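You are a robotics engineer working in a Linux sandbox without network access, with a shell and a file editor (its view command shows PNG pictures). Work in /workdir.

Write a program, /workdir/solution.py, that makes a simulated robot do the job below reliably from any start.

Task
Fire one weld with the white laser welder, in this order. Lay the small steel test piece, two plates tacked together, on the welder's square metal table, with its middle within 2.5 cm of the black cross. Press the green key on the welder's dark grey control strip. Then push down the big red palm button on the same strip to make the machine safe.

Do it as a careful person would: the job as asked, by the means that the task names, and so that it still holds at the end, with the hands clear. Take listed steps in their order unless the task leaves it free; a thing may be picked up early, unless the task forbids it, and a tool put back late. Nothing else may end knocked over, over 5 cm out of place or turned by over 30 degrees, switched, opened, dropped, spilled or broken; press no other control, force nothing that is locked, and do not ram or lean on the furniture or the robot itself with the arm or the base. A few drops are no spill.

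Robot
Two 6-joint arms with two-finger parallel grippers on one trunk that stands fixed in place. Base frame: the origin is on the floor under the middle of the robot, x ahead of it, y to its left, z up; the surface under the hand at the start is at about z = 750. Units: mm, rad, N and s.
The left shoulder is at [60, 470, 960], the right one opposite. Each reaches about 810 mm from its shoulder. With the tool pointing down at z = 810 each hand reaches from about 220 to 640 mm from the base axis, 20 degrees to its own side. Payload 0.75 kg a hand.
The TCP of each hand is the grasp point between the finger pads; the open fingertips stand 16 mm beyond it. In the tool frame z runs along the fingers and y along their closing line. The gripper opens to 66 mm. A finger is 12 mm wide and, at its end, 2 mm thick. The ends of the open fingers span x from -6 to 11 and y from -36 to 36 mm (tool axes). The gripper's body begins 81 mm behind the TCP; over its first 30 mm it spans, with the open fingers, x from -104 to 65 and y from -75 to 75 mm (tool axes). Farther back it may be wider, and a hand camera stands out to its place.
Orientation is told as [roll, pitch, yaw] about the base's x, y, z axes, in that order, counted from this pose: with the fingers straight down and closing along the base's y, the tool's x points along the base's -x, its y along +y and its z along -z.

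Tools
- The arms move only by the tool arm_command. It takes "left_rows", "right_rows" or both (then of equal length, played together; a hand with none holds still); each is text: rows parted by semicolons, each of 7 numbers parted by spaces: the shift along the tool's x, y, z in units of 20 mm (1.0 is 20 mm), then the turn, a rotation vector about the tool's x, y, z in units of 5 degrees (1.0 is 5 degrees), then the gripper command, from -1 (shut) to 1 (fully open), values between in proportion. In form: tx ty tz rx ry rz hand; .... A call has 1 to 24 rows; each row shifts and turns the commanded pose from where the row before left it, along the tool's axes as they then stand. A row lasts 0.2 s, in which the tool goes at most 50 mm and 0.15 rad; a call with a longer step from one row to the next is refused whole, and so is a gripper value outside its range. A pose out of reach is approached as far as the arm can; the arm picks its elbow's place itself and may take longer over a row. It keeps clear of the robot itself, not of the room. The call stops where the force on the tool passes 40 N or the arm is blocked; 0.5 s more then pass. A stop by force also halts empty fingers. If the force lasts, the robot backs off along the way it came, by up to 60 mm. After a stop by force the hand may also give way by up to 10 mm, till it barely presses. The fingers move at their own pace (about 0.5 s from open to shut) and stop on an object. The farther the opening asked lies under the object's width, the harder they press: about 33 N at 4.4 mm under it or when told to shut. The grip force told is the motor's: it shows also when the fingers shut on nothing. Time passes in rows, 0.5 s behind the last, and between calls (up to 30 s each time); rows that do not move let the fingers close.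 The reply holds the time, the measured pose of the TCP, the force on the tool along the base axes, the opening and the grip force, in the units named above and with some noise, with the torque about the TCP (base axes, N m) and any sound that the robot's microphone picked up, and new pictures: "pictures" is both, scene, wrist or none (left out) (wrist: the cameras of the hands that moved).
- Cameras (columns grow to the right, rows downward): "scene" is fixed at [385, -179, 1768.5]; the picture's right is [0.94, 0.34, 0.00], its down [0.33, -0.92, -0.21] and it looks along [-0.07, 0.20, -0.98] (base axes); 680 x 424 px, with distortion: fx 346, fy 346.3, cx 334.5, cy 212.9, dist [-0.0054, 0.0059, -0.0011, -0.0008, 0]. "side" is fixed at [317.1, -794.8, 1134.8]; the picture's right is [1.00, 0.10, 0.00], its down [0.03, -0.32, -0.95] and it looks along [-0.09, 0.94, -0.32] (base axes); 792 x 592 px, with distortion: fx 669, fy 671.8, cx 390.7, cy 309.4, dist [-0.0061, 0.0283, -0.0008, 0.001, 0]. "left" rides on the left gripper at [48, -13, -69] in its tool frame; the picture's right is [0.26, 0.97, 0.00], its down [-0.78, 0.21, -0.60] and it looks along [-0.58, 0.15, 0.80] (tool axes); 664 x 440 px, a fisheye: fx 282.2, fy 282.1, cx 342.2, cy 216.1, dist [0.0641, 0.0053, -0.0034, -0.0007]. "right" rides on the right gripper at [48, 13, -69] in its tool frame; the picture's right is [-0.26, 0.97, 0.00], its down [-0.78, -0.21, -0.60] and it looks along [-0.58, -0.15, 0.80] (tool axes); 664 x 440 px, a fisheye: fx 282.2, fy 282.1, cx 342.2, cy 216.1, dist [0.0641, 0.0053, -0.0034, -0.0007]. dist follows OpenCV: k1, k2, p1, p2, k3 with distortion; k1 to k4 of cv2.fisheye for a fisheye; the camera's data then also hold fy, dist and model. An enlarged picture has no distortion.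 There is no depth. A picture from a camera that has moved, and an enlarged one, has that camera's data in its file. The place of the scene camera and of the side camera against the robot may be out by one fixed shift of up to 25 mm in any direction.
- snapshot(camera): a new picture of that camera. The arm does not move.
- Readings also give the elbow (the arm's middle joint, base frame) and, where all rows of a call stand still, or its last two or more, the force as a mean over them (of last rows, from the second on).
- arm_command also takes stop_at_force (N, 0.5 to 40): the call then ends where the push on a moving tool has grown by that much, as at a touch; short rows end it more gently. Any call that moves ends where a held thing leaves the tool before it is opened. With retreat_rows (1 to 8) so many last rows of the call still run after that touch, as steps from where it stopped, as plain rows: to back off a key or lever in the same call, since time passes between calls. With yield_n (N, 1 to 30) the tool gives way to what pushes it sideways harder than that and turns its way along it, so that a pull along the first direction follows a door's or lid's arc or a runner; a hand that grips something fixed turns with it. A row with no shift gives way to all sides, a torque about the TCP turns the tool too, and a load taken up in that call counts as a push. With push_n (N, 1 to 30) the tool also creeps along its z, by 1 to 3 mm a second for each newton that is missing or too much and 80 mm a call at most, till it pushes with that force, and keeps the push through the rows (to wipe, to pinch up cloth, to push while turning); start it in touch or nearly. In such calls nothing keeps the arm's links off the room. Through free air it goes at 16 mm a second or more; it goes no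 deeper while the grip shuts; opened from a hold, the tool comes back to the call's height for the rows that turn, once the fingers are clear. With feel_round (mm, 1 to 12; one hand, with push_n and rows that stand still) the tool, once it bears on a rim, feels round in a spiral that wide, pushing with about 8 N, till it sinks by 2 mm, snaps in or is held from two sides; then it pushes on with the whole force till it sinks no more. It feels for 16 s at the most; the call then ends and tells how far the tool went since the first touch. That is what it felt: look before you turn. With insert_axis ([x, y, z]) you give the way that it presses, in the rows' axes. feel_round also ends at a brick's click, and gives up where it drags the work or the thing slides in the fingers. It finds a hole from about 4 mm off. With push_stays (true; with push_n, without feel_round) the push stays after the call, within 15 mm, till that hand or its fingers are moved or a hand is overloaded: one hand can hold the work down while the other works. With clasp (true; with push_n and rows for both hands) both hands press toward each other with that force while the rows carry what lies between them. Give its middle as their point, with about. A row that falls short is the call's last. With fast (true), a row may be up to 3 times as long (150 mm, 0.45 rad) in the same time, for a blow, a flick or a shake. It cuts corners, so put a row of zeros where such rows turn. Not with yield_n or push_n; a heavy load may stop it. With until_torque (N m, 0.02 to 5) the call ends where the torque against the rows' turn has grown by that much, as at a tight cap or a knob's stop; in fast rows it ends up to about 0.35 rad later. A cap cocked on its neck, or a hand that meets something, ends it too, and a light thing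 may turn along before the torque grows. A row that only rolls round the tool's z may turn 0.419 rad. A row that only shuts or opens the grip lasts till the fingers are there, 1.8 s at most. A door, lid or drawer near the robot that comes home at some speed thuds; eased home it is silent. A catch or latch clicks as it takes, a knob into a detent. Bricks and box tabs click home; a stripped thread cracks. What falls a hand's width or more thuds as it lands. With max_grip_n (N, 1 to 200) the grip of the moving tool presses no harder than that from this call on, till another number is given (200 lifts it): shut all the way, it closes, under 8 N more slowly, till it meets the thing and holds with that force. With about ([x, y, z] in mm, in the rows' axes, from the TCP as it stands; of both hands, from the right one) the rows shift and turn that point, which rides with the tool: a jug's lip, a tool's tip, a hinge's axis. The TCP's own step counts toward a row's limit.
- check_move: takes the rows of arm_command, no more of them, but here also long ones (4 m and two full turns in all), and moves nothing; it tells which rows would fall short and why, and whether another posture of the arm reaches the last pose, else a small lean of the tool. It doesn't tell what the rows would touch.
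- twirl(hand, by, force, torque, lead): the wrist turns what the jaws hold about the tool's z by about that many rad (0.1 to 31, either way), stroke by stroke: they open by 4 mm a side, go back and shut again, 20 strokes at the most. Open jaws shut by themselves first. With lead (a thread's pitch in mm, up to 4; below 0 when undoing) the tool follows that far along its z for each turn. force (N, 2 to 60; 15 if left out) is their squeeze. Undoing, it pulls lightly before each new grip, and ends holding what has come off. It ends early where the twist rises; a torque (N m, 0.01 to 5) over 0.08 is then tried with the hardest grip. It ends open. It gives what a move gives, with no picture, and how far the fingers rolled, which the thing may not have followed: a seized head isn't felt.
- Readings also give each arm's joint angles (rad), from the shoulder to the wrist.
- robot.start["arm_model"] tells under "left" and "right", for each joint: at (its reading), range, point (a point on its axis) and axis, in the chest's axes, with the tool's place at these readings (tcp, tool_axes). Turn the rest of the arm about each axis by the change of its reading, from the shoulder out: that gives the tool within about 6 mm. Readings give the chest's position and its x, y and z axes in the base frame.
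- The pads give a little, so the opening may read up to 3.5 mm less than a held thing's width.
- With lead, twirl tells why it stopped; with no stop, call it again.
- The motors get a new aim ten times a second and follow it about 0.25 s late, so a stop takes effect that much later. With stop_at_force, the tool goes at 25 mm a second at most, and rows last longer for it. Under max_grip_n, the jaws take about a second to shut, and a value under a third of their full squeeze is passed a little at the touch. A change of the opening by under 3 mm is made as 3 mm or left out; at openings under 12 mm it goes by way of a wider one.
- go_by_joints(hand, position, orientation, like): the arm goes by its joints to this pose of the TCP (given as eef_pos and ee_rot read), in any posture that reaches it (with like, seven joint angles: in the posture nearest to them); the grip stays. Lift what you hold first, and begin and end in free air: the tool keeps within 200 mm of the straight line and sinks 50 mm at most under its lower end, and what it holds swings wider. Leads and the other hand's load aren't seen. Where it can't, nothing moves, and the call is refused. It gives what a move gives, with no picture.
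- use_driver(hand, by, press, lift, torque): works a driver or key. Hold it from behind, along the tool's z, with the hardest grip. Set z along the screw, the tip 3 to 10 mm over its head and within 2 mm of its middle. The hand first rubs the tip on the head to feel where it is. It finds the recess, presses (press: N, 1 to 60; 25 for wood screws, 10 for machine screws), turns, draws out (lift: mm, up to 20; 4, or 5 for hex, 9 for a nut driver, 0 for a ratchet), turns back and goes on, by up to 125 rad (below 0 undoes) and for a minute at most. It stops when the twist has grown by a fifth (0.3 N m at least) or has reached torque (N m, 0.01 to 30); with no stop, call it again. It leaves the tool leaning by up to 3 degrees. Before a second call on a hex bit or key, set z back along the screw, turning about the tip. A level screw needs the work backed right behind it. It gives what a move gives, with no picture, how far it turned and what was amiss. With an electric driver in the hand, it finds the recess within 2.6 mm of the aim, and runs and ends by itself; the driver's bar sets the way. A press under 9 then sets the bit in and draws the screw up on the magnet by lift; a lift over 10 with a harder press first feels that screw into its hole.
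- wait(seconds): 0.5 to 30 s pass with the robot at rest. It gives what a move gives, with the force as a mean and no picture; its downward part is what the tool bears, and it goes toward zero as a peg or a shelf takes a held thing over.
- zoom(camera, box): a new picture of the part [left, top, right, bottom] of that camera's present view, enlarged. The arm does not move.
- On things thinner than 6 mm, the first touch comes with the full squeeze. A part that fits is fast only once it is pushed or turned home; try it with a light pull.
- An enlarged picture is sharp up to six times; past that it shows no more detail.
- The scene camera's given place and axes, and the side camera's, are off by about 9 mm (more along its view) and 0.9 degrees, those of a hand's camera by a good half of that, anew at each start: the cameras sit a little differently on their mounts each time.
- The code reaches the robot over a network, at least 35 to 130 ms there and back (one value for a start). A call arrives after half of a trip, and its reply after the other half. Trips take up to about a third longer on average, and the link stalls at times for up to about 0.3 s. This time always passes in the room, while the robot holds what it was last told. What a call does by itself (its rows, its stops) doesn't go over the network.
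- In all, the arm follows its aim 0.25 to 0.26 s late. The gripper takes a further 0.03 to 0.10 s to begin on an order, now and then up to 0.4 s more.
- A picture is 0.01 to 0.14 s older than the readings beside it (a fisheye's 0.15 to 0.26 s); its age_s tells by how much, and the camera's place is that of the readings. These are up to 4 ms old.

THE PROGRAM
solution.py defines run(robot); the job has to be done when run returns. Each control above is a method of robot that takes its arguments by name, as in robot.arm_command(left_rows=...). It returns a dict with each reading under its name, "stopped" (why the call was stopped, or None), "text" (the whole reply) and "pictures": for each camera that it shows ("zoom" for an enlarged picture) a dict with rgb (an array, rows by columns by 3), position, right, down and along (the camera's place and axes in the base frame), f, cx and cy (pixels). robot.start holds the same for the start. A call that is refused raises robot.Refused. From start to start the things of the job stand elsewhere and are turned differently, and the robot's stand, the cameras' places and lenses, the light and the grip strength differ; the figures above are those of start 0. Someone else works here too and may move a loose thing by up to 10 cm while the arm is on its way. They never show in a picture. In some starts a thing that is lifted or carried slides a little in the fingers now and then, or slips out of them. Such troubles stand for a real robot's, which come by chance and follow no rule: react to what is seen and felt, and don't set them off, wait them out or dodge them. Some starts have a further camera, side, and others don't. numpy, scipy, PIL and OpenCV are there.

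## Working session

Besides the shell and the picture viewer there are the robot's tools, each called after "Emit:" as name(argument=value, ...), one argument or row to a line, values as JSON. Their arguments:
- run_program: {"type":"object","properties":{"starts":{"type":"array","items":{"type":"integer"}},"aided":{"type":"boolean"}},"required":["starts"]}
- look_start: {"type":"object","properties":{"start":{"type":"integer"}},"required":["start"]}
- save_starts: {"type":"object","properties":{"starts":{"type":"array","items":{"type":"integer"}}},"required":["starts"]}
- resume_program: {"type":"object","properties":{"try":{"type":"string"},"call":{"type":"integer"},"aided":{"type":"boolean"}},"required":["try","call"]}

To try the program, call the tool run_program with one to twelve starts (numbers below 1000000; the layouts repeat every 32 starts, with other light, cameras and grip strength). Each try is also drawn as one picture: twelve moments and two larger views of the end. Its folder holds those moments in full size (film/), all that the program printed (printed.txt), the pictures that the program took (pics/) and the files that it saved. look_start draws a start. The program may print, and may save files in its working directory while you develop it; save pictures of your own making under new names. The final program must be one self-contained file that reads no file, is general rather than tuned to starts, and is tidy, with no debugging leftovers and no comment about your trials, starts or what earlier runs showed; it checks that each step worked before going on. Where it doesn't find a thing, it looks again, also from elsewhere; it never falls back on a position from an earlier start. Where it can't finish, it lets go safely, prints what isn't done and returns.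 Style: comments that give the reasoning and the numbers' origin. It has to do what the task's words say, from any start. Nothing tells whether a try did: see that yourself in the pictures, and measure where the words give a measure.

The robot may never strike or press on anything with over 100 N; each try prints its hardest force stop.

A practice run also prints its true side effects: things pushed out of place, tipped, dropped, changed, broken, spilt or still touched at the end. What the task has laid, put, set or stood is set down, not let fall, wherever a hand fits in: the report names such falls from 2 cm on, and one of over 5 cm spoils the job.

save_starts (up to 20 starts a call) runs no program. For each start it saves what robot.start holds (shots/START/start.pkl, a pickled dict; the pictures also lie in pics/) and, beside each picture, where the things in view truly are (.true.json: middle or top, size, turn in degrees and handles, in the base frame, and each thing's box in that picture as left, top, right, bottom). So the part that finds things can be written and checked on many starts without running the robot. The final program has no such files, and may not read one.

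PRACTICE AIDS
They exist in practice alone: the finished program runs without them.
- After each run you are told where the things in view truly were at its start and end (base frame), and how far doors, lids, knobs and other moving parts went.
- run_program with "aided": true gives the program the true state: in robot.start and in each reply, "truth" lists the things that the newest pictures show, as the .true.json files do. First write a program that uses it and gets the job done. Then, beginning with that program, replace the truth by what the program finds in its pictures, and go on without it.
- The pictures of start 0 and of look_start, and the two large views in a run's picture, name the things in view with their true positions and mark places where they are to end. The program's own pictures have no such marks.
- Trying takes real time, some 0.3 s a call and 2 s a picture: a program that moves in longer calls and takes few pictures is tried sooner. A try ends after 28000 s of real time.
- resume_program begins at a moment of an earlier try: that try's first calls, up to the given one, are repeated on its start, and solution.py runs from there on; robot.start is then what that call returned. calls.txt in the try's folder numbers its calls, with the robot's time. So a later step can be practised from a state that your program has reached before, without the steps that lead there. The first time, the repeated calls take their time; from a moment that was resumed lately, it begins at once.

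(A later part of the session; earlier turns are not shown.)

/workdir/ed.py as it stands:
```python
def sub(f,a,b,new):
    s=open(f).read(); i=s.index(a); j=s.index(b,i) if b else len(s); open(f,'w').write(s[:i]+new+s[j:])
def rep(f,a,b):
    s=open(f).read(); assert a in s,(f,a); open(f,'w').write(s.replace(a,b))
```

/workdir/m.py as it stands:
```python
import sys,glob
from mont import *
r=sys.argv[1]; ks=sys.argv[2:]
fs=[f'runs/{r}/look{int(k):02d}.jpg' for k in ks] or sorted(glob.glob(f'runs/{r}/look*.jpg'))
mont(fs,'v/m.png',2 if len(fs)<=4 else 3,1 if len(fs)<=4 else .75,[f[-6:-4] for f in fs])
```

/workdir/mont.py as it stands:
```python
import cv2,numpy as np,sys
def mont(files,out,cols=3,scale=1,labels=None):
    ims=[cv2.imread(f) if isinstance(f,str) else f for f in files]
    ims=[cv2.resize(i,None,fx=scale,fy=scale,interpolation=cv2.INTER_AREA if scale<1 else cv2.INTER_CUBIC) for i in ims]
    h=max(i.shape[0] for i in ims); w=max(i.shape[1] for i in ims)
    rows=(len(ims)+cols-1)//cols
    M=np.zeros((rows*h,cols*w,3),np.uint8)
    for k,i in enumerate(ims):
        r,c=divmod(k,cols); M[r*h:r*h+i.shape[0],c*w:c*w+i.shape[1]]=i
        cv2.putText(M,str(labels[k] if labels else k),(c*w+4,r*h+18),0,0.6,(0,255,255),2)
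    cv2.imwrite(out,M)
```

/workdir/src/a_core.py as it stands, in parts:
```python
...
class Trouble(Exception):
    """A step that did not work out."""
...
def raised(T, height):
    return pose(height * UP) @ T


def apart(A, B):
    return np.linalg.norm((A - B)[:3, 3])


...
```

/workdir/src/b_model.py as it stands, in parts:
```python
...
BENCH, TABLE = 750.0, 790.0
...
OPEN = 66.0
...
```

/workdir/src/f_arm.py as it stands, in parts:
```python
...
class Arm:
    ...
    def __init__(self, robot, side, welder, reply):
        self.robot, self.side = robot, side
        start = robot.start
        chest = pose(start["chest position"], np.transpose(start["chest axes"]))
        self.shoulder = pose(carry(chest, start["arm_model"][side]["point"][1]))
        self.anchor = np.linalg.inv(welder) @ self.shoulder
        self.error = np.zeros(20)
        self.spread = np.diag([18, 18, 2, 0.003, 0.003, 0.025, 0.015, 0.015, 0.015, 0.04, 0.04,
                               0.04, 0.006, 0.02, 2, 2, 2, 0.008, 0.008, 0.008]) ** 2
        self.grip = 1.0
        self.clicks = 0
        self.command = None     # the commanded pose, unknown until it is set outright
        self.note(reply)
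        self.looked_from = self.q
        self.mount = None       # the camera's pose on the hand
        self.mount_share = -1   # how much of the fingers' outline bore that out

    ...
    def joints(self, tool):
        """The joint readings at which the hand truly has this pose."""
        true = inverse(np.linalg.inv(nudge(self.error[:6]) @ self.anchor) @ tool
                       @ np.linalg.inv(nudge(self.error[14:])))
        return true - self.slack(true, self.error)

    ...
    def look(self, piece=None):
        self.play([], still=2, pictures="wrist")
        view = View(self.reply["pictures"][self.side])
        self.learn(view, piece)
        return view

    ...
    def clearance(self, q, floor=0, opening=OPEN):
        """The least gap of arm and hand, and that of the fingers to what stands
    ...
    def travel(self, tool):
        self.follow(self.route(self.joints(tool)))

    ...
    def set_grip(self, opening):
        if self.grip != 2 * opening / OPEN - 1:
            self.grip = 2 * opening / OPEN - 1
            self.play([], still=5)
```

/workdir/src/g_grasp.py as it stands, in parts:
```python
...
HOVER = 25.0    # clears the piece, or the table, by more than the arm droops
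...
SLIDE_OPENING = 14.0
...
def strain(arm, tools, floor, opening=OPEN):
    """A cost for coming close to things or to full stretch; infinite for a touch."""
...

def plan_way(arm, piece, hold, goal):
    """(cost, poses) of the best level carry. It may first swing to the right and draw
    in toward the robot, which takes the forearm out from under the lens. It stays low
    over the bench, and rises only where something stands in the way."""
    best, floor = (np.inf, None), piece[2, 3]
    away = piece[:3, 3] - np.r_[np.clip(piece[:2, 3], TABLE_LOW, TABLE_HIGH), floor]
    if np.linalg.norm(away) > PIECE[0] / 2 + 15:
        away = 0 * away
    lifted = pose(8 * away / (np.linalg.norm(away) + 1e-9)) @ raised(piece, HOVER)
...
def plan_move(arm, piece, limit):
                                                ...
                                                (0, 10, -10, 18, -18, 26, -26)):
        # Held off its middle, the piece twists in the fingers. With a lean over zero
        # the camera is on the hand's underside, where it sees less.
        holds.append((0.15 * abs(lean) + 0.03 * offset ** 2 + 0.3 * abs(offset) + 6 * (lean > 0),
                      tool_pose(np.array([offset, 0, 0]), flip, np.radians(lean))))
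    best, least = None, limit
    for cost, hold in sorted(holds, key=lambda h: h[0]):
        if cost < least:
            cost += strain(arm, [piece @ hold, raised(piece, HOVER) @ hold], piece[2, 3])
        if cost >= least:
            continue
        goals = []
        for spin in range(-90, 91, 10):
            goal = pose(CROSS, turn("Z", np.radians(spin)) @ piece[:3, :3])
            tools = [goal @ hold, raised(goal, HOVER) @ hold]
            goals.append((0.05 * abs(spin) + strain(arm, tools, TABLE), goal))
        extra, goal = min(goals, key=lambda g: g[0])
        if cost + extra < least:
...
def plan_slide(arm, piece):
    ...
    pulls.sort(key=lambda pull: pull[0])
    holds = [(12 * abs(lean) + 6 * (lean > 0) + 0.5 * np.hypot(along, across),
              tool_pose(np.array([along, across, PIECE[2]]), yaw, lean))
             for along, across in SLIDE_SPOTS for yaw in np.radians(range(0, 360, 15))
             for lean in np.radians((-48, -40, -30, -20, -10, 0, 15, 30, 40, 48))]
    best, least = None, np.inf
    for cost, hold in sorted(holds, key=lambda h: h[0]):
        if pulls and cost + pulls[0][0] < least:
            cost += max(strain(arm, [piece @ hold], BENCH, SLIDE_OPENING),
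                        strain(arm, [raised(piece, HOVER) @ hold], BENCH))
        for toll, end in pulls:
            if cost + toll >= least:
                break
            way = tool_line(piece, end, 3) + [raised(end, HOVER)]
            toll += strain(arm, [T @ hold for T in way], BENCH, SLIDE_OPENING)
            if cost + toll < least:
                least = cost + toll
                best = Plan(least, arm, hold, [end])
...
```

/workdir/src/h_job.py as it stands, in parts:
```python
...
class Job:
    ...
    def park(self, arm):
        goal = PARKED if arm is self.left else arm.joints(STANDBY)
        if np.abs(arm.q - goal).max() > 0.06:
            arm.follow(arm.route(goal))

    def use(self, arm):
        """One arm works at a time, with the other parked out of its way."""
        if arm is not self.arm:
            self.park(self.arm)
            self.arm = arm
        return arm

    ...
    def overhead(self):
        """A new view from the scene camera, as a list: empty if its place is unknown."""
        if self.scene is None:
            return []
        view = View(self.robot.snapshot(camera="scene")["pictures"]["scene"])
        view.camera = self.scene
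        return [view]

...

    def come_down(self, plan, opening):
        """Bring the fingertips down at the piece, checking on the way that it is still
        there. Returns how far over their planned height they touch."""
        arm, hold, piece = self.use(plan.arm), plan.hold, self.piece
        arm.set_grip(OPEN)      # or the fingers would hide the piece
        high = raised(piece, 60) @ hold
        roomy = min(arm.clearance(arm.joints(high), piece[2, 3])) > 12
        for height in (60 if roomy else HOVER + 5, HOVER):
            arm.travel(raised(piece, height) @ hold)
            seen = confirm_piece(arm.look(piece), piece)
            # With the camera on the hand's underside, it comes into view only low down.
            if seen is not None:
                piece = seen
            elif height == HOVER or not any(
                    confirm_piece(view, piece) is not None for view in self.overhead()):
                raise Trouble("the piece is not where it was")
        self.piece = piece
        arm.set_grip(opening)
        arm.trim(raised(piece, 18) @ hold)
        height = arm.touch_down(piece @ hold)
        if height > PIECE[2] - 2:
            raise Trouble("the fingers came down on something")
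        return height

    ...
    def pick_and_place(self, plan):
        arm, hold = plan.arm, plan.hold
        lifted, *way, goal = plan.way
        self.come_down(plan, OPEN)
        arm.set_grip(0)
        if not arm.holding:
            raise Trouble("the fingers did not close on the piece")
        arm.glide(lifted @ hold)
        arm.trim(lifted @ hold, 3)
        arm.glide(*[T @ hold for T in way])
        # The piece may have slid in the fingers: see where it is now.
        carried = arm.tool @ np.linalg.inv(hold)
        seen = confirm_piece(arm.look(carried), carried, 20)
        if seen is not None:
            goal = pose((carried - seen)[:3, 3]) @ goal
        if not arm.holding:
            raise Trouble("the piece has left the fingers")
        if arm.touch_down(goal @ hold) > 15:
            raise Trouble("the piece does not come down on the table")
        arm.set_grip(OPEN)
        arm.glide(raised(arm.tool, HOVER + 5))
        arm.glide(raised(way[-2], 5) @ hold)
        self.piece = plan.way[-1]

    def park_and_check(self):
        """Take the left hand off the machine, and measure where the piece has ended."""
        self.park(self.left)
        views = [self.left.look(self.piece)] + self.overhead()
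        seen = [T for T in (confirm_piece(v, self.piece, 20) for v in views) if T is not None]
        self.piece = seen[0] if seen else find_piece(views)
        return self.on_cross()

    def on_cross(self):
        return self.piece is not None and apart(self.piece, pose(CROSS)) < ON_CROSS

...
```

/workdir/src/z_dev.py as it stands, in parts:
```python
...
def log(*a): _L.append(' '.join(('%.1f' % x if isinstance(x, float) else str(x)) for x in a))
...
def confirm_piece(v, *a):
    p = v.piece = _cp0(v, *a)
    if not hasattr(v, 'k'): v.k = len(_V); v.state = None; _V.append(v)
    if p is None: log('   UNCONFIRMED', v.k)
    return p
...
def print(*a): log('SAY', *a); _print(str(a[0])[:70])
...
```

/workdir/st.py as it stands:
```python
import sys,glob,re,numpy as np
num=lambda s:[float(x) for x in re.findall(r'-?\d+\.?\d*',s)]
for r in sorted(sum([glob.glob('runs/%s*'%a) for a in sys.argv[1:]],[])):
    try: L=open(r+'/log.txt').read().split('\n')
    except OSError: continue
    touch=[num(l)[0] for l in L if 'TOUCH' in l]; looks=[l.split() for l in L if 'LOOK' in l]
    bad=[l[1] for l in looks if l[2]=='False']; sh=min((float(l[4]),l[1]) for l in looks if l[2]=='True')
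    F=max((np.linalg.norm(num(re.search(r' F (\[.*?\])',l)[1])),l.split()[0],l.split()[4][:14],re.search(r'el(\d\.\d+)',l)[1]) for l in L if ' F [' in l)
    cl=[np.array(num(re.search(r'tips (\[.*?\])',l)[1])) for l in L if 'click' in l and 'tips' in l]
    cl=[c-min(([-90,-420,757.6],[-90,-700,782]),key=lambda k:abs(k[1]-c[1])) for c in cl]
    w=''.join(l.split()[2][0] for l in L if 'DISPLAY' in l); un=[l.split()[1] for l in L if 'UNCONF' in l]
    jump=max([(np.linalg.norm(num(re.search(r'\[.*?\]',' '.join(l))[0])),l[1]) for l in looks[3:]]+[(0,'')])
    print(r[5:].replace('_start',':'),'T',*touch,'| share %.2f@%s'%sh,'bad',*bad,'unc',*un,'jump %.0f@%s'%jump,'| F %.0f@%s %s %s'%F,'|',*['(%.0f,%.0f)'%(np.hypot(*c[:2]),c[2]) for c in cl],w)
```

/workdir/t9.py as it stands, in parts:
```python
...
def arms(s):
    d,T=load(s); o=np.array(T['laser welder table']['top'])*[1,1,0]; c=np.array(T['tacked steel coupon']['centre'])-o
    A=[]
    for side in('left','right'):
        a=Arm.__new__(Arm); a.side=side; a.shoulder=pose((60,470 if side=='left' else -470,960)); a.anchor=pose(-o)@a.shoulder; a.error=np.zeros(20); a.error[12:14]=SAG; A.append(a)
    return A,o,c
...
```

Emit:
run_program(
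  starts=[11,75,197,215,22,20,24,25,29,23],
  aided=true,
)

```text
start 11: the program ran to its end; ended at 194 s after 102 calls; force stops 0; side effects: none; picture: runs/021_start11/film.png
truly, at the start (base frame, mm): tacked steel coupon middle [470.0, -57.0, 754.0], turned -90.0 degrees; laser welder table top [370.0, 300.0, 790.0], turned -90.0 degrees; laser welder weld key middle [280.0, -120.0, 756.0], slid to -0.0 (shut 0.0, open 4.0); laser welder emergency stop middle [280.0, -400.0, 774.0], slid to 0.0 (shut 0.0, open 8.0); laser welder argon valve middle [650.0, 880.0, 1050.0], turned to 90.0 degrees (shut 0.0, open 90.0); laser welder main switch middle [280.0, 0.0, 761.0], turned to 90.0 degrees (shut 0.0, open 90.0)
truly, at the end (base frame, mm): tacked steel coupon middle [369.0, 297.0, 794.0], turned -55.0 degrees; laser welder table top [370.0, 300.0, 790.0], turned -90.0 degrees; laser welder weld key middle [280.0, -120.0, 756.0], slid to -0.0 (shut 0.0, open 4.0); laser welder emergency stop middle [280.0, -400.0, 766.0], slid to 8.0 (shut 0.0, open 8.0); scanner turntable power switch middle [237.0, -692.0, 742.0], turned to -0.0 degrees (shut 0.0, open 50.0); laser welder main switch middle [280.0, 0.0, 761.0], turned to 90.0 degrees (shut 0.0, open 90.0); scanner turntable platter middle [370.0, -780.0, 782.0], turned to 0.0 degrees (shut 0.0, open 360.0)
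truly, parts that move: laser welder weld key slides from 0 (shut) to 4 (open) mm: -0 at the start, -0 to 4 on the way, -0 at the end; laser welder emergency stop slides from 0 (shut) to 8 (open) mm: 0 at the start, 0 to 8 on the way, 8 at the end; laser welder argon valve turns from 0 (shut) to 90 (open) degrees: 90 at the start, 90 to 90 on the way, 90 at the end; laser welder main switch turns from 0 (shut) to 90 (open) degrees: 90 at the start, 90 to 90 on the way, 90 at the end; scanner turntable power switch turns from 0 (shut) to 50 (open) degrees: -0 at the start, -0 to -0 on the way, -0 at the end; scanner turntable platter turns from 0 (shut) to 360 (open) degrees: 0 at the start, 0 to 0 on the way, 0 at the end
Done: the piece lies on the cross, one weld is fired, the machine is s

start 75: the program ran to its end; ended at 198 s after 95 calls; force stops 0; side effects: none; picture: runs/021_start75/film.png
truly, at the start (base frame, mm): tacked steel coupon middle [470.0, -57.0, 754.0], turned -90.0 degrees; laser welder table top [370.0, 300.0, 790.0], turned -90.0 degrees; laser welder weld key middle [280.0, -120.0, 756.0], slid to -0.0 (shut 0.0, open 4.0); laser welder emergency stop middle [280.0, -400.0, 774.0], slid to 0.0 (shut 0.0, open 8.0); laser welder argon valve middle [650.0, 880.0, 1050.0], turned to 90.0 degrees (shut 0.0, open 90.0); scanner turntable power switch middle [237.0, -692.0, 742.0], turned to -0.0 degrees (shut 0.0, open 50.0)
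truly, at the end (base frame, mm): tacked steel coupon middle [376.0, 301.0, 794.0], turned -62.0 degrees; laser welder table top [370.0, 300.0, 790.0], turned -90.0 degrees; laser welder weld key middle [280.0, -120.0, 756.0], slid to -0.0 (shut 0.0, open 4.0); laser welder emergency stop middle [280.0, -400.0, 766.0], slid to 8.0 (shut 0.0, open 8.0); scanner turntable power switch middle [237.0, -692.0, 742.0], turned to -0.0 degrees (shut 0.0, open 50.0); laser welder main switch middle [280.0, 0.0, 761.0], turned to 90.0 degrees (shut 0.0, open 90.0); scanner turntable platter middle [370.0, -780.0, 782.0], turned to 0.0 degrees (shut 0.0, open 360.0)
truly, parts that move: laser welder weld key slides from 0 (shut) to 4 (open) mm: -0 at the start, -0 to 4 on the way, -0 at the end; laser welder emergency stop slides from 0 (shut) to 8 (open) mm: 0 at the start, 0 to 8 on the way, 8 at the end; laser welder argon valve turns from 0 (shut) to 90 (open) degrees: 90 at the start, 90 to 90 on the way, 90 at the end; scanner turntable power switch turns from 0 (shut) to 50 (open) degrees: -0 at the start, -0 to -0 on the way, -0 at the end; laser welder main switch turns from 0 (shut) to 90 (open) degrees: 90 at the start, 90 to 90 on the way, 90 at the end; scanner turntable platter turns from 0 (shut) to 360 (open) degrees: 0 at the start, 0 to 0 on the way, 0 at the end
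Trying again: the piece is not where it was
Done: the piece lies on the cross, one weld is fired, the machine is s

start 197: the program ran to its end; ended at 201 s after 97 calls; force stops 0; side effects: none; picture: runs/021_start197/film.png
truly, at the start (base frame, mm): tacked steel coupon middle [493.0, 30.0, 754.0], turned -90.0 degrees; laser welder table top [370.0, 300.0, 790.0], turned -90.0 degrees; laser welder weld key middle [280.0, -120.0, 756.0], slid to -0.0 (shut 0.0, open 4.0); laser welder emergency stop middle [280.0, -400.0, 774.0], slid to 0.0 (shut 0.0, open 8.0); laser welder main switch middle [280.0, 0.0, 761.0], turned to 90.0 degrees (shut 0.0, open 90.0)
truly, at the end (base frame, mm): tacked steel coupon middle [371.0, 297.0, 794.0], turned -64.0 degrees; laser welder table top [370.0, 300.0, 790.0], turned -90.0 degrees; laser welder weld key middle [280.0, -120.0, 756.0], slid to -0.0 (shut 0.0, open 4.0); laser welder emergency stop middle [280.0, -400.0, 766.0], slid to 8.0 (shut 0.0, open 8.0); scanner turntable power switch middle [237.0, -692.0, 742.0], turned to -0.0 degrees (shut 0.0, open 50.0); laser welder main switch middle [280.0, 0.0, 761.0], turned to 90.0 degrees (shut 0.0, open 90.0); scanner turntable platter middle [370.0, -780.0, 782.0], turned to 0.0 degrees (shut 0.0, open 360.0)
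truly, parts that move: laser welder weld key slides from 0 (shut) to 4 (open) mm: -0 at the start, -0 to 4 on the way, -0 at the end; laser welder emergency stop slides from 0 (shut) to 8 (open) mm: 0 at the start, 0 to 8 on the way, 8 at the end; laser welder main switch turns from 0 (shut) to 90 (open) degrees: 90 at the start, 90 to 90 on the way, 90 at the end; scanner turntable power switch turns from 0 (shut) to 50 (open) degrees: -0 at the start, -0 to -0 on the way, -0 at the end; scanner turntable platter turns from 0 (shut) to 360 (open) degrees: 0 at the start, 0 to 0 on the way, 0 at the end
Done: the piece lies on the cross, one weld is fired, the machine is s

start 215: the program ran to its end; ended at 148 s after 84 calls; force stops 0; side effects: none; picture: runs/021_start215/film.png
truly, at the start (base frame, mm): tacked steel coupon middle [370.0, 82.0, 754.0], turned -90.0 degrees; laser welder table top [370.0, 300.0, 790.0], turned -90.0 degrees; laser welder weld key middle [280.0, -120.0, 756.0], slid to -0.0 (shut 0.0, open 4.0); laser welder emergency stop middle [280.0, -400.0, 774.0], slid to 0.0 (shut 0.0, open 8.0); laser welder main switch middle [280.0, 0.0, 761.0], turned to 90.0 degrees (shut 0.0, open 90.0)
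truly, at the end (base frame, mm): tacked steel coupon middle [371.0, 300.0, 794.0], turned -130.0 degrees; laser welder table top [370.0, 300.0, 790.0], turned -90.0 degrees; laser welder weld key middle [280.0, -120.0, 756.0], slid to -0.0 (shut 0.0, open 4.0); laser welder emergency stop middle [280.0, -400.0, 766.0], slid to 8.0 (shut 0.0, open 8.0); scanner turntable power switch middle [237.0, -692.0, 742.0], turned to -0.0 degrees (shut 0.0, open 50.0); laser welder main switch middle [280.0, 0.0, 761.0], turned to 90.0 degrees (shut 0.0, open 90.0); scanner turntable platter middle [370.0, -780.0, 782.0], turned to 0.0 degrees (shut 0.0, open 360.0)
truly, parts that move: laser welder weld key slides from 0 (shut) to 4 (open) mm: -0 at the start, -0 to 4 on the way, -0 at the end; laser welder emergency stop slides from 0 (shut) to 8 (open) mm: 0 at the start, 0 to 8 on the way, 8 at the end; laser welder main switch turns from 0 (shut) to 90 (open) degrees: 90 at the start, 90 to 90 on the way, 90 at the end; scanner turntable power switch turns from 0 (shut) to 50 (open) degrees: -0 at the start, -0 to -0 on the way, -0 at the end; scanner turntable platter turns from 0 (shut) to 360 (open) degrees: 0 at the start, 0 to 0 on the way, 0 at the end
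Done: the piece lies on the cross, one weld is fired, the machine is s

start 22: the program ran to its end; ended at 155 s after 79 calls; force stops 0; side effects: none; picture: runs/021_start22/film.png
truly, at the start (base frame, mm): tacked steel coupon middle [417.0, 32.0, 754.0], turned -90.0 degrees; laser welder table top [420.0, 300.0, 790.0], turned -90.0 degrees; laser welder weld key middle [330.0, -120.0, 756.0], slid to -0.0 (shut 0.0, open 4.0); laser welder emergency stop middle [330.0, -400.0, 774.0], slid to 0.0 (shut 0.0, open 8.0); laser welder main switch middle [330.0, 0.0, 761.0], turned to 90.0 degrees (shut 0.0, open 90.0); scanner turntable power switch middle [287.0, -692.0, 742.0], turned to -0.0 degrees (shut 0.0, open 50.0)
truly, at the end (base frame, mm): tacked steel coupon middle [424.0, 300.0, 794.0], turned -59.0 degrees; laser welder table top [420.0, 300.0, 790.0], turned -90.0 degrees; laser welder weld key middle [330.0, -120.0, 756.0], slid to -0.0 (shut 0.0, open 4.0); laser welder emergency stop middle [330.0, -400.0, 766.0], slid to 8.0 (shut 0.0, open 8.0); scanner turntable power switch middle [287.0, -692.0, 742.0], turned to -0.0 degrees (shut 0.0, open 50.0); laser welder main switch middle [330.0, 0.0, 761.0], turned to 90.0 degrees (shut 0.0, open 90.0); scanner turntable platter middle [420.0, -780.0, 782.0], turned to 0.0 degrees (shut 0.0, open 360.0)
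truly, parts that move: laser welder weld key slides from 0 (shut) to 4 (open) mm: -0 at the start, -0 to 4 on the way, -0 at the end; laser welder emergency stop slides from 0 (shut) to 8 (open) mm: 0 at the start, 0 to 8 on the way, 8 at the end; laser welder main switch turns from 0 (shut) to 90 (open) degrees: 90 at the start, 90 to 90 on the way, 90 at the end; scanner turntable power switch turns from 0 (shut) to 50 (open) degrees: -0 at the start, -0 to -0 on the way, -0 at the end; scanner turntable platter turns from 0 (shut) to 360 (open) degrees: 0 at the start, 0 to 0 on the way, 0 at the end
Done: the piece lies on the cross, one weld is fired, the machine is s

start 20: the program ran to its end; ended at 152 s after 80 calls; force stops 0; side effects: none; picture: runs/021_start20/film.png
truly, at the start (base frame, mm): tacked steel coupon middle [425.0, -10.0, 754.0], turned -90.0 degrees; laser welder table top [420.0, 300.0, 790.0], turned -90.0 degrees; laser welder weld key middle [330.0, -120.0, 756.0], slid to -0.0 (shut 0.0, open 4.0); laser welder emergency stop middle [330.0, -400.0, 774.0], slid to 0.0 (shut 0.0, open 8.0); laser welder main switch middle [330.0, 0.0, 761.0], turned to 90.0 degrees (shut 0.0, open 90.0)
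truly, at the end (base frame, mm): tacked steel coupon middle [423.0, 301.0, 794.0], turned -47.0 degrees; laser welder table top [420.0, 300.0, 790.0], turned -90.0 degrees; laser welder weld key middle [330.0, -120.0, 756.0], slid to -0.0 (shut 0.0, open 4.0); laser welder emergency stop middle [330.0, -400.0, 766.0], slid to 8.0 (shut 0.0, open 8.0); scanner turntable power switch middle [287.0, -692.0, 742.0], turned to -0.0 degrees (shut 0.0, open 50.0); laser welder main switch middle [330.0, 0.0, 761.0], turned to 90.0 degrees (shut 0.0, open 90.0); scanner turntable platter middle [420.0, -780.0, 782.0], turned to 0.0 degrees (shut 0.0, open 360.0)
truly, parts that move: laser welder weld key slides from 0 (shut) to 4 (open) mm: -0 at the start, -0 to 4 on the way, -0 at the end; laser welder emergency stop slides from 0 (shut) to 8 (open) mm: 0 at the start, 0 to 8 on the way, 8 at the end; laser welder main switch turns from 0 (shut) to 90 (open) degrees: 90 at the start, 90 to 90 on the way, 90 at the end; scanner turntable power switch turns from 0 (shut) to 50 (open) degrees: -0 at the start, -0 to -0 on the way, -0 at the end; scanner turntable platter turns from 0 (shut) to 360 (open) degrees: 0 at the start, 0 to 0 on the way, 0 at the end
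Done: the piece lies on the cross, one weld is fired, the machine is s

start 24: the program ran to its end; ended at 152 s after 84 calls; force stops 0; side effects: none; picture: runs/021_start24/film.png
truly, at the start (base frame, mm): tacked steel coupon middle [444.0, 165.0, 754.0], turned -90.0 degrees; laser welder table top [420.0, 400.0, 790.0], turned -90.0 degrees; laser welder weld key middle [330.0, -20.0, 756.0], slid to -0.0 (shut 0.0, open 4.0); laser welder emergency stop middle [330.0, -300.0, 774.0], slid to 0.0 (shut 0.0, open 8.0); laser welder main switch middle [330.0, 100.0, 761.0], turned to 90.0 degrees (shut 0.0, open 90.0)
truly, at the end (base frame, mm): tacked steel coupon middle [422.0, 401.0, 794.0], turned -121.0 degrees; laser welder table top [420.0, 400.0, 790.0], turned -90.0 degrees; laser welder weld key middle [330.0, -20.0, 756.0], slid to -0.0 (shut 0.0, open 4.0); laser welder emergency stop middle [330.0, -300.0, 766.0], slid to 8.0 (shut 0.0, open 8.0); laser welder main switch middle [330.0, 100.0, 761.0], turned to 90.0 degrees (shut 0.0, open 90.0); scanner turntable power switch middle [287.0, -592.0, 742.0], turned to -0.0 degrees (shut 0.0, open 50.0); scanner turntable platter middle [420.0, -680.0, 782.0], turned to 0.0 degrees (shut 0.0, open 360.0)
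truly, parts that move: laser welder weld key slides from 0 (shut) to 4 (open) mm: -0 at the start, -0 to 4 on the way, -0 at the end; laser welder emergency stop slides from 0 (shut) to 8 (open) mm: 0 at the start, 0 to 8 on the way, 8 at the end; laser welder main switch turns from 0 (shut) to 90 (open) degrees: 90 at the start, 90 to 90 on the way, 90 at the end; scanner turntable power switch turns from 0 (shut) to 50 (open) degrees: -0 at the start, -0 to -0 on the way, -0 at the end; scanner turntable platter turns from 0 (shut) to 360 (open) degrees: 0 at the start, 0 to 0 on the way, 0 at the end
Trying again: the piece is not where it was
Done: the piece lies on the cross, one weld is fired, the machine is s

start 25: the program ran to its end; ended at 211 s after 102 calls; force stops 0; side effects: none; picture: runs/021_start25/film.png
truly, at the start (base frame, mm): tacked steel coupon middle [431.0, 86.0, 754.0], turned -90.0 degrees; laser welder table top [470.0, 350.0, 790.0], turned -90.0 degrees; laser welder weld key middle [380.0, -70.0, 756.0], slid to -0.0 (shut 0.0, open 4.0); laser welder emergency stop middle [380.0, -350.0, 774.0], slid to 0.0 (shut 0.0, open 8.0); laser welder main switch middle [380.0, 50.0, 761.0], turned to 90.0 degrees (shut 0.0, open 90.0)
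truly, at the end (base frame, mm): tacked steel coupon middle [474.0, 351.0, 794.0], turned -64.0 degrees; laser welder table top [470.0, 350.0, 790.0], turned -90.0 degrees; laser welder weld key middle [380.0, -70.0, 756.0], slid to -0.0 (shut 0.0, open 4.0); laser welder emergency stop middle [380.0, -350.0, 766.0], slid to 8.0 (shut 0.0, open 8.0); scanner turntable power switch middle [337.0, -642.0, 742.0], turned to -0.0 degrees (shut 0.0, open 50.0); laser welder main switch middle [380.0, 50.0, 761.0], turned to 90.0 degrees (shut 0.0, open 90.0); scanner turntable platter middle [470.0, -730.0, 782.0], turned to 0.0 degrees (shut 0.0, open 360.0)
truly, parts that move: laser welder weld key slides from 0 (shut) to 4 (open) mm: -0 at the start, -0 to 4 on the way, -0 at the end; laser welder emergency stop slides from 0 (shut) to 8 (open) mm: 0 at the start, 0 to 8 on the way, 8 at the end; laser welder main switch turns from 0 (shut) to 90 (open) degrees: 90 at the start, 90 to 90 on the way, 90 at the end; scanner turntable power switch turns from 0 (shut) to 50 (open) degrees: -0 at the start, -0 to -0 on the way, -0 at the end; scanner turntable platter turns from 0 (shut) to 360 (open) degrees: 0 at the start, 0 to 0 on the way, 0 at the end
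Trying again: the piece is not where it was
Trying again: the piece is not where it was
Trying again: the piece is not where it was
Done: the piece lies on the cross, one weld is fired, the machine is s

start 29: the program ran to its end; ended at 164 s after 85 calls; force stops 0; side effects: none; picture: runs/021_start29/film.png
truly, at the start (base frame, mm): tacked steel coupon middle [378.0, 83.0, 754.0], turned -90.0 degrees; laser welder table top [470.0, 300.0, 790.0], turned -90.0 degrees; laser welder weld key middle [380.0, -120.0, 756.0], slid to -0.0 (shut 0.0, open 4.0); laser welder emergency stop middle [380.0, -400.0, 774.0], slid to 0.0 (shut 0.0, open 8.0); laser welder main switch middle [380.0, 0.0, 761.0], turned to 90.0 degrees (shut 0.0, open 90.0)
truly, at the end (base frame, mm): tacked steel coupon middle [474.0, 301.0, 794.0], turned -58.0 degrees; laser welder table top [470.0, 300.0, 790.0], turned -90.0 degrees; laser welder weld key middle [380.0, -120.0, 756.0], slid to -0.0 (shut 0.0, open 4.0); laser welder emergency stop middle [380.0, -400.0, 766.0], slid to 8.0 (shut 0.0, open 8.0); scanner turntable power switch middle [337.0, -692.0, 742.0], turned to -0.0 degrees (shut 0.0, open 50.0); laser welder main switch middle [380.0, 0.0, 761.0], turned to 90.0 degrees (shut 0.0, open 90.0)
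truly, parts that move: laser welder weld key slides from 0 (shut) to 4 (open) mm: -0 at the start, -0 to 4 on the way, -0 at the end; laser welder emergency stop slides from 0 (shut) to 8 (open) mm: 0 at the start, 0 to 8 on the way, 8 at the end; laser welder main switch turns from 0 (shut) to 90 (open) degrees: 90 at the start, 90 to 90 on the way, 90 at the end; scanner turntable power switch turns from 0 (shut) to 50 (open) degrees: -0 at the start, -0 to -0 on the way, -0 at the end; scanner turntable platter turns from 0 (shut) to 360 (open) degrees: 0 at the start, 0 to 0 on the way, 0 at the end
Trying again: the piece is not where it was
Done: the piece lies on the cross, one weld is fired, the machine is s

start 23: the program ran to its end; ended at 151 s after 87 calls; force stops 0; side effects: none; picture: runs/021_start23/film.png
truly, at the start (base frame, mm): tacked steel coupon middle [370.0, 82.0, 754.0], turned -90.0 degrees; laser welder table top [370.0, 300.0, 790.0], turned -90.0 degrees; laser welder weld key middle [280.0, -120.0, 756.0], slid to -0.0 (shut 0.0, open 4.0); laser welder emergency stop middle [280.0, -400.0, 774.0], slid to 0.0 (shut 0.0, open 8.0); laser welder main switch middle [280.0, 0.0, 761.0], turned to 90.0 degrees (shut 0.0, open 90.0)
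truly, at the end (base frame, mm): tacked steel coupon middle [367.0, 299.0, 794.0], turned -128.0 degrees; laser welder table top [370.0, 300.0, 790.0], turned -90.0 degrees; laser welder weld key middle [280.0, -120.0, 756.0], slid to -0.0 (shut 0.0, open 4.0); laser welder emergency stop middle [280.0, -400.0, 766.0], slid to 8.0 (shut 0.0, open 8.0); scanner turntable power switch middle [237.0, -692.0, 742.0], turned to -0.0 degrees (shut 0.0, open 50.0); laser welder main switch middle [280.0, 0.0, 761.0], turned to 90.0 degrees (shut 0.0, open 90.0); scanner turntable platter middle [370.0, -780.0, 782.0], turned to 0.0 degrees (shut 0.0, open 360.0)
truly, parts that move: laser welder weld key slides from 0 (shut) to 4 (open) mm: -0 at the start, -0 to 4 on the way, -0 at the end; laser welder emergency stop slides from 0 (shut) to 8 (open) mm: 0 at the start, 0 to 8 on the way, 8 at the end; laser welder main switch turns from 0 (shut) to 90 (open) degrees: 90 at the start, 90 to 90 on the way, 90 at the end; scanner turntable power switch turns from 0 (shut) to 50 (open) degrees: -0 at the start, -0 to -0 on the way, -0 at the end; scanner turntable platter turns from 0 (shut) to 360 (open) degrees: 0 at the start, 0 to 0 on the way, 0 at the end
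Done: the piece lies on the cross, one weld is fired, the machine is s
```

```bash
cd /workdir && python3 st.py 021; grep -l leant runs/021*/log.txt; grep "PLAN\|SLIDE\|SAY\|TRUTH\|UNCONF\|match\|PIECE\|LOOK" runs/021_start25/log.txt | sed "s/\[('weld.*//; s/  */ /g" | cut -c1-110 | sed -n 6,64p
```

```text
021:11 T 1.7 2.8 7.4 | share 0.73@12 bad 2 3 unc 14 jump 19@4 | F 31@98 bear<press 2.54 | (2,0) (2,-2) RDDE
021:197 T 2.5 1.9 2.1 | share 0.69@10 bad unc jump 5@4 | F 24@93 bear<press 2.50 | (1,-0) (2,-1) RDDE
021:20 T 0.1 1.8 | share 0.52@6 bad unc jump 4@4 | F 26@76 bear<press 2.36 | (2,0) (1,-2) RDDE
021:215 T 1.9 1.1 | share 0.73@6 bad unc jump 5@9 | F 33@13 creep<trim 0.85 | (2,1) (1,-1) RDDE
021:22 T 0.8 0.8 | share 0.70@6 bad unc jump 5@9 | F 22@19 follow<glide 1.42 | (2,-0) (1,-2) RDDE
021:23 T 2.1 1.1 | share 0.70@6 bad unc jump 3@4 | F 29@22 bear<touch_dow 0.88 | (2,-0) (0,0) RDDE
021:24 T 1.2 6.8 | share 0.74@10 bad unc 4 5 jump 6@13 | F 36@23 creep<trim 0.74 | (4,-0) (3,-2) RDDE
021:25 T 0.7 1.4 | share 0.64@18 bad unc 4 5 9 13 jump 6@4 | F 24@30 creep<trim 1.23 | (2,0) (3,-2) RDDE
021:29 T 0.8 6.3 | share 0.72@12 bad unc 5 jump 5@15 | F 25@81 bear<press 2.20 | (4,0) (3,-3) RDDE
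021:75 T 2.2 2.0 | share 0.75@12 bad 2 3 unc 6 7 jump 23@4 | F 27@14 look<search 0.82 | (2,-1) (0,-0) RDDE
 match scene 0.31 (([-125. , -153.5, 790. ]), 119.7)
 match 2 0.77 (([ -40.6, -263.6, 750. ]), 90.0)
 PIECE (([ -40.6, -263.6, 750. ]), 90.0)
 PLAN left cost 12.6 lean -24.0 z [-0. -0.4 -0.9] off 0.0 spin 30.0 via [0. 0.] el 1.58 [22. 18.]
 TRUTH [ -24. -327. 754.] -92.0 
 LOOK 4 True 93 0.83 [4.9 2.3 3.1] [ 0.3 0.1 -0.4] tips [ -36.8 -260.7 814.8]
 UNCONFIRMED 4
 TRUTH [ -24. -327. 754.] -92.0 
 UNCONFIRMED 5
SAY Trying again: the piece is not where it was
 TRUTH [ -24. -327. 754.] -92.0 
 LOOK 6 True 130 0.69 [-0.2 0. 0.1] [ 0.1 0. -0.1] tips [ -37. -260.6 814.8]
 TRUTH [ -24. -327. 754.] -92.0 
 match 6 0.68 (([ -21.2, -327.8, 750. ]), 88.2)
 match scene 0.77 (([ -25. , -326.7, 750. ]), 88.2)
 match scene 0.30 (([-86.3, 72.4, 790. ]), 179.3)
 PIECE (([ -25. , -326.7, 750. ]), 88.2)
 PLAN left cost 24.6 lean 44.0 z [-0. -0.7 -0.7] off 10.0 spin 60.0 via [0. 0.] el 1.47 [22. 6.]
 TRUTH [ -24. -327. 754.] -92.0 
 LOOK 8 True 143 0.93 [ 1.1 -3.4 -0.4] [0.1 0.2 0.7] tips [ -25.1 -319.6 811.7]
 match 8 0.53 (([ -22.4, -326.4, 750. ]), 86.3)
 TRUTH [ -24. -327. 754.] -92.0 
 LOOK 9 True 112 0.82 [-0. 0.2 -0.2] [0.1 0.1 0. ] tips [ -23.5 -316.3 778.1]
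 UNCONFIRMED 9
SAY Trying again: the piece is not where it was
 TRUTH [ -24. -327. 754.] -92.0 
 LOOK 10 True 139 0.74 [-0.4 -0. -0.1] [-0.1 0. -0. ] tips [ -23.9 -316.3 778. ]
 TRUTH [ -24. -327. 754.] -92.0 
 match 10 0.44 (([ -21. , -284.1, 750. ]), 88.2)
 match scene 0.73 (([ -25. , -327.6, 750. ]), 87.0)
 match scene 0.30 (([-86.3, 73. , 790. ]), 178.6)
 PIECE (([ -25. , -327.6, 750. ]), 87.0)
 PLAN left cost 24.1 lean 44.0 z [-0. -0.7 -0.7] off 10.0 spin 60.0 via [0. 0.] el 1.47 [22. 7.]
 TRUTH [ -24. -327. 754.] -92.0 
 LOOK 12 True 141 0.94 [ 0.1 -0.3 0. ] [-0. -0. -0.] tips [ -24.7 -317.4 809.9]
 match 12 0.48 (([ -24.2, -326.3, 750. ]), 85.9)
 TRUTH [ -24. -327. 754.] -92.0 
 LOOK 13 True 114 0.86 [ 0.2 0.2 -0.1] [ 0. -0. -0.] tips [ -25.5 -315. 778.2]
 match 13 0.35 (([ -23.2, -323.8, 750. ]), 80.3)
 UNCONFIRMED 13
SAY Trying again: the piece is not where it was
 TRUTH [ -24. -327. 754.] -92.0 
 LOOK 14 True 144 0.76 [-0.2 -0.1 -0.1] [-0. -0. -0.] tips [ -25.8 -315.1 778.1]
 TRUTH [ -24. -327. 754.] -92.0 
 match 14 0.46 (([ -24. , -283.8, 750. ]), 88.9)
 match scene 0.73 (([ -24.6, -327.3, 750. ]), 86.1)
 match scene 0.30 (([-86.3, 72.8, 790. ]), 178.9)
 PIECE (([ -24.6, -327.3, 750. ]), 86.1)
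 PLAN left cost 23.3 lean -20.0 z [-0. -0.3 -0.9] off 10.0 spin 30.0 via [-47.1 -36.7] el 1.22 [36. 6.]
 TRUTH [ -24. -327. 754.] -92.0 
 LOOK 16 True 119 0.97 [-2. 1. 0.3] [ 0.3 -0.6 0.1] tips [ -26.6 -314.8 807.8]
 match 16 0.77 (([ -24.6, -327.1, 750. ]), 87.7)
 TRUTH [ -24. -327. 754.] -92.0 
 LOOK 17 True 89 0.99 [-0.1 0.1 0. ] [-0. -0. 0.] tips [ -25.5 -315.4 775.6]
 match 17 0.76 (([ -24.6, -326.4, 750. ]), 88.2)
 TRUTH [ -3. -2. 816.] -64.0 
 LOOK 18 True 69 0.64 [-4.3 -0.7 -0.7] [-0.5 0. -0.2] tips [ -8. 8.2 817.6]
 match 18 0.49 (([ -2.5, -2.6, 816.6]), 112.5)
 TRUTH [ 4. 1. 794.] -64.0 
```

```bash
cd /workdir && python3 m.py 021_start25 8 9 11 17
```

```text
(no output)
```

View /workdir/v/m.png

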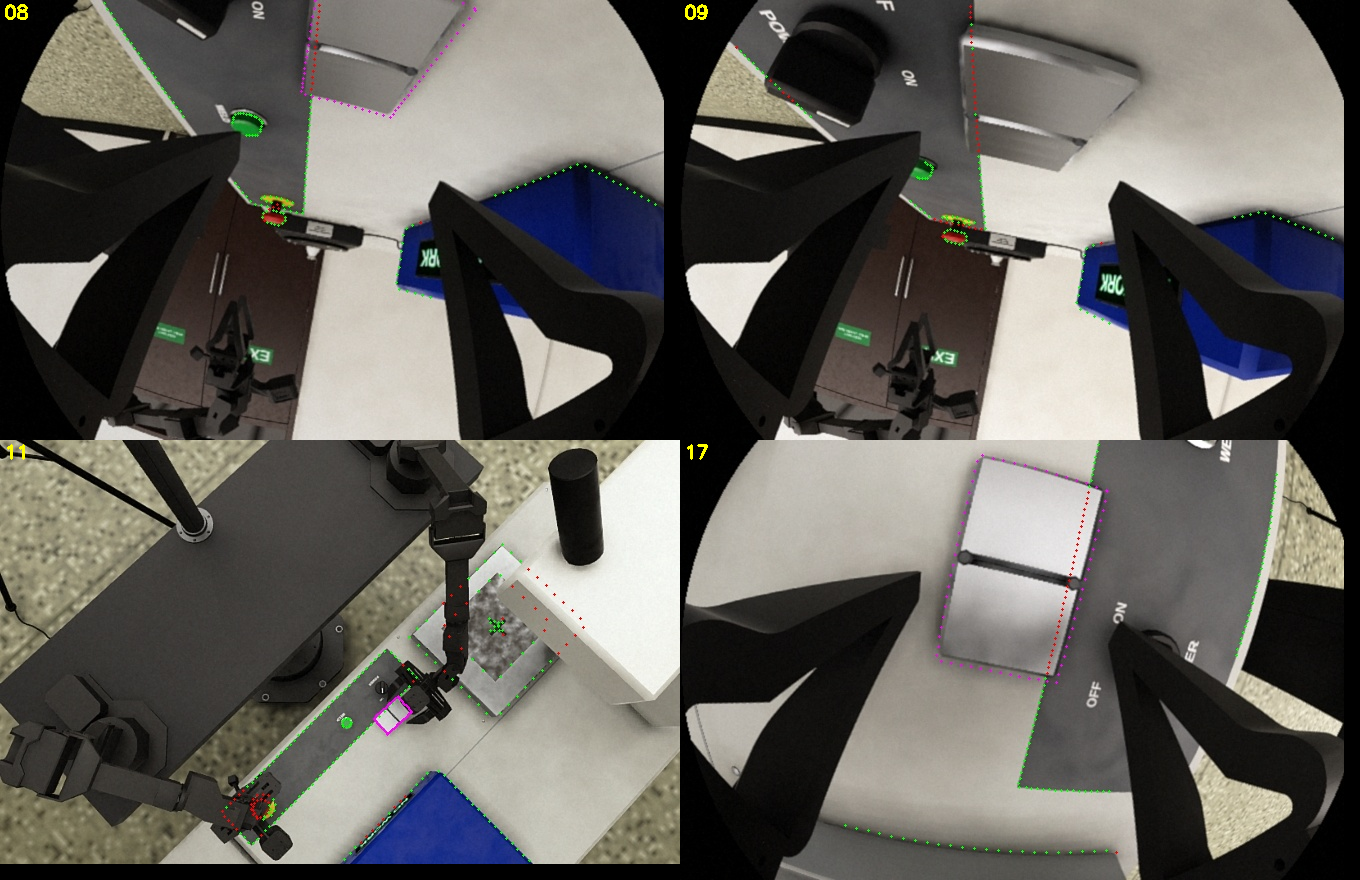

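```bash
cd /workdir && export OMP_NUM_THREADS=1 && python3 - <<'E'
from ed import *
f='src/h_job.py'
sub(f,"    def come_down(self, plan, opening):","        arm.set_grip(opening)",'''    def recheck(self, within):
        """The piece's pose if the wrist camera, or else the scene camera, shows it about
        where it was; otherwise None."""
        seen = confirm_piece(self.arm.look(self.piece), self.piece, within)
        for view in self.overhead() if seen is None else []:
            seen = confirm_piece(view, self.piece, within)
        return seen

    def come_down(self, plan, opening):
        """Bring the fingertips down at the piece, checking on the way that it is still
        there. Returns how far over their planned height they touch."""
        arm, hold, piece = self.use(plan.arm), plan.hold, self.piece
        arm.tried.append(piece @ hold)
        arm.set_grip(OPEN)      # or the fingers would hide the piece
        high = raised(piece, 60) @ hold
        roomy = min(arm.clearance(arm.joints(high), piece[2, 3])) > 12
        for height in (60 if roomy else HOVER + 5, HOVER):
            arm.travel(raised(piece, height) @ hold)
            self.piece = piece = self.recheck(10)
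            if piece is None:
                raise Trouble("the piece is not where it was")
''')
sub(f,"        views = [self.left.look(self.piece)] + self.overhead()","        return self.on_cross()\n\n    def on_cross","        self.piece = self.recheck(20)\n")
f='src/g_grasp.py'
rep(f,'''def plan_way(arm''','''def misgiving(arm, tool):
    """A cost for each earlier attempt with much the same pose: it cannot have worked."""
    return 10 * sum(apart(tool, T) < 40 and np.abs(tool - T)[:3, :3].max() < 0.3
                    for T in arm.tried)


def plan_way(arm''')
rep(f,'''            cost += strain(arm, [piece @ hold, raised(piece, HOVER) @ hold], piece[2, 3])
''','''            cost += misgiving(arm, piece @ hold)
            cost += strain(arm, [piece @ hold, raised(piece, HOVER) @ hold], piece[2, 3])
''')
rep(f,'''            cost += max(strain(arm, [piece @ hold], BENCH, SLIDE_OPENING),
''','''            cost += misgiving(arm, piece @ hold)
            cost += max(strain(arm, [piece @ hold], BENCH, SLIDE_OPENING),
''')
rep('src/f_arm.py',"        self.clicks = 0\n","        self.clicks = 0\n        self.tried = []         # the poses in which it has reached for the piece\n")
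rep('t9.py',"a.error=np.zeros(20);","a.error=np.zeros(20); a.tried=[];")
E
grep -n "def park_and_check" -A24 src/h_job.py
```

```text
143:    def park_and_check(self):
144-        """Take the left hand off the machine, and measure where the piece has ended."""
145-        self.park(self.left)
146-        self.piece = self.recheck(20)
147-        return self.on_cross()
148-
149-    def on_cross(self):
150-        return self.piece is not None and apart(self.piece, pose(CROSS)) < ON_CROSS
151-
152-    def lay_piece(self):
153-        """One attempt; tells whether the piece lies on the cross, with the hand away."""
154-        if self.piece is None:
155-            self.let_go()
156-            self.search()
157-        if not self.on_cross():
158-            self.move_piece()
159-        return self.on_cross() and self.park_and_check()
160-
161-    def move_piece(self):
162-        """Only the left arm reaches the cross. Where it cannot take the piece with ease,
163-        one of the arms first slides it to a better place."""
164-        if plan := plan_move(self.left, self.piece, EASY):
165-            self.pick_and_place(plan)
166-        elif plans := [p for arm in (self.left, self.right) if (p := plan_slide(arm, self.piece))]:
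167-            self.slide(min(plans, key=lambda p: p.cost + 15 * (p.arm is self.right)))
```

```bash
cd /workdir && export OMP_NUM_THREADS=1 && python3 - <<'E'
from ed import *
f='src/h_job.py'
sub(f,"        self.piece = plan.way[-1]\n\n    def park_and_check","    def on_cross(self):",'''        self.park(arm)
        self.piece = self.recheck(plan.way[-1], 20)

''')
rep(f,"        return self.on_cross() and self.park_and_check()","        return self.on_cross()")
rep(f,"tells whether the piece lies on the cross, with the hand away.","tells whether the piece is seen on the cross, with the hand away.")
sub(f,"    def recheck(self, within):","    def come_down(",'''    def recheck(self, piece, within):
        """The piece's pose if the wrist camera, or else the scene camera, shows it about
        where it should be; otherwise None."""
        seen = confirm_piece(self.arm.look(piece), piece, within)
        if seen is None:
            for view in self.overhead():
                seen = confirm_piece(view, piece, within)
        return seen

''')
rep(f,"            self.piece = piece = self.recheck(10)\n","            piece = self.recheck(piece, 10)\n")
rep('src/g_grasp.py',"return 10 * sum(apart(tool, T) < 40 and np.abs(tool - T)[:3, :3].max() < 0.3\n                    for","return 6 * sum(apart(tool, T) < 40 and np.abs(tool - T)[:3, :3].max() < 0.3\n                   for")
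import glob,re
for r in sorted(glob.glob('runs/0[12][1359]_*/log.txt')):
    L=open(r).read().split('\n')
    for i,l in enumerate(L):
        if 'look<park_and_check' in l:
            print(r[5:-8],L[i+1].split()[2:5],[' '.join(x.split()[1:3]) for x in L[i+2:i+6] if 'match' in x],end='; ')
E
```

```text
011_start11 ['True', '121', '0.84'] ['12 0.75']; 011_start15 ['True', '93', '0.75'] ['23 0.73', 'scene 0.79']; 011_start5 ['True', '87', '0.80'] ['11 0.79']; 013_start1 ['True', '85', '0.80'] ['25 0.75', 'scene 0.72']; 013_start10 ['True', '128', '0.90'] ['11 0.43', 'scene 0.67']; 013_start12 ['True', '82', '0.71'] ['21 0.64', 'scene 0.75']; 013_start18 ['True', '82', '0.83'] ['7 0.72', 'scene 0.70']; 013_start21 ['True', '77', '0.73'] ['19 0.69', 'scene 0.78']; 013_start26 ['True', '92', '0.84'] ['11 0.68', 'scene 0.79']; 013_start3 ['True', '100', '0.83'] ['11 0.61', 'scene 0.64']; 013_start31 ['True', '95', '0.80'] ['7 0.74', 'scene 0.78']; 015_start13 ['True', '90', '0.82'] ['7 0.73', 'scene 0.75']; 015_start14 ['True', '80', '0.69'] ['7 0.71', 'scene 0.80']; 015_start16 ['True', '111', '0.83'] ['scene 0.74']; 015_start18 ['True', '83', '0.81'] ['7 0.72', 'scene 0.69']; 015_start19 ['True', '86', '0.80'] ['12 0.74', 'scene 0.81']; 015_start4 ['True', '89', '0.80'] ['7 0.73', 'scene 0.85']; 015_start6 ['True', '96', '0.77'] ['11 0.70', 'scene 0.81']; 015_start8 ['True', '86', '0.83'] ['7 0.75', 'scene 0.80']; 019_start30 ['True', '77', '0.73'] ['15 0.75', 'scene 0.80']; 021_start11 ['True', '116', '0.84'] ['13 0.72']; 021_start197 ['True', '95', '0.80'] ['11 0.78', 'scene 0.75']; 021_start20 ['True', '75', '0.73'] ['7 0.66', 'scene 0.79']; 021_start215 ['True', '96', '0.85'] ['7 0.79', 'scene 0.55']; 021_start22 ['True', '74', '0.73'] ['7 0.70', 'scene 0.71']; 021_start23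 ['True', '103', '0.82'] ['7 0.78', 'scene 0.81']; 021_start24 ['True', '95', '0.86'] ['11 0.67', 'scene 0.75']; 021_start25 ['True', '97', '0.85'] ['19 0.69', 'scene 0.78']; 021_start29 ['True', '72', '0.74'] ['13 0.59', 'scene 0.70']; 021_start75 ['True', '130', '0.85'] ['13 0.72', 'scene 0.58']; 
```

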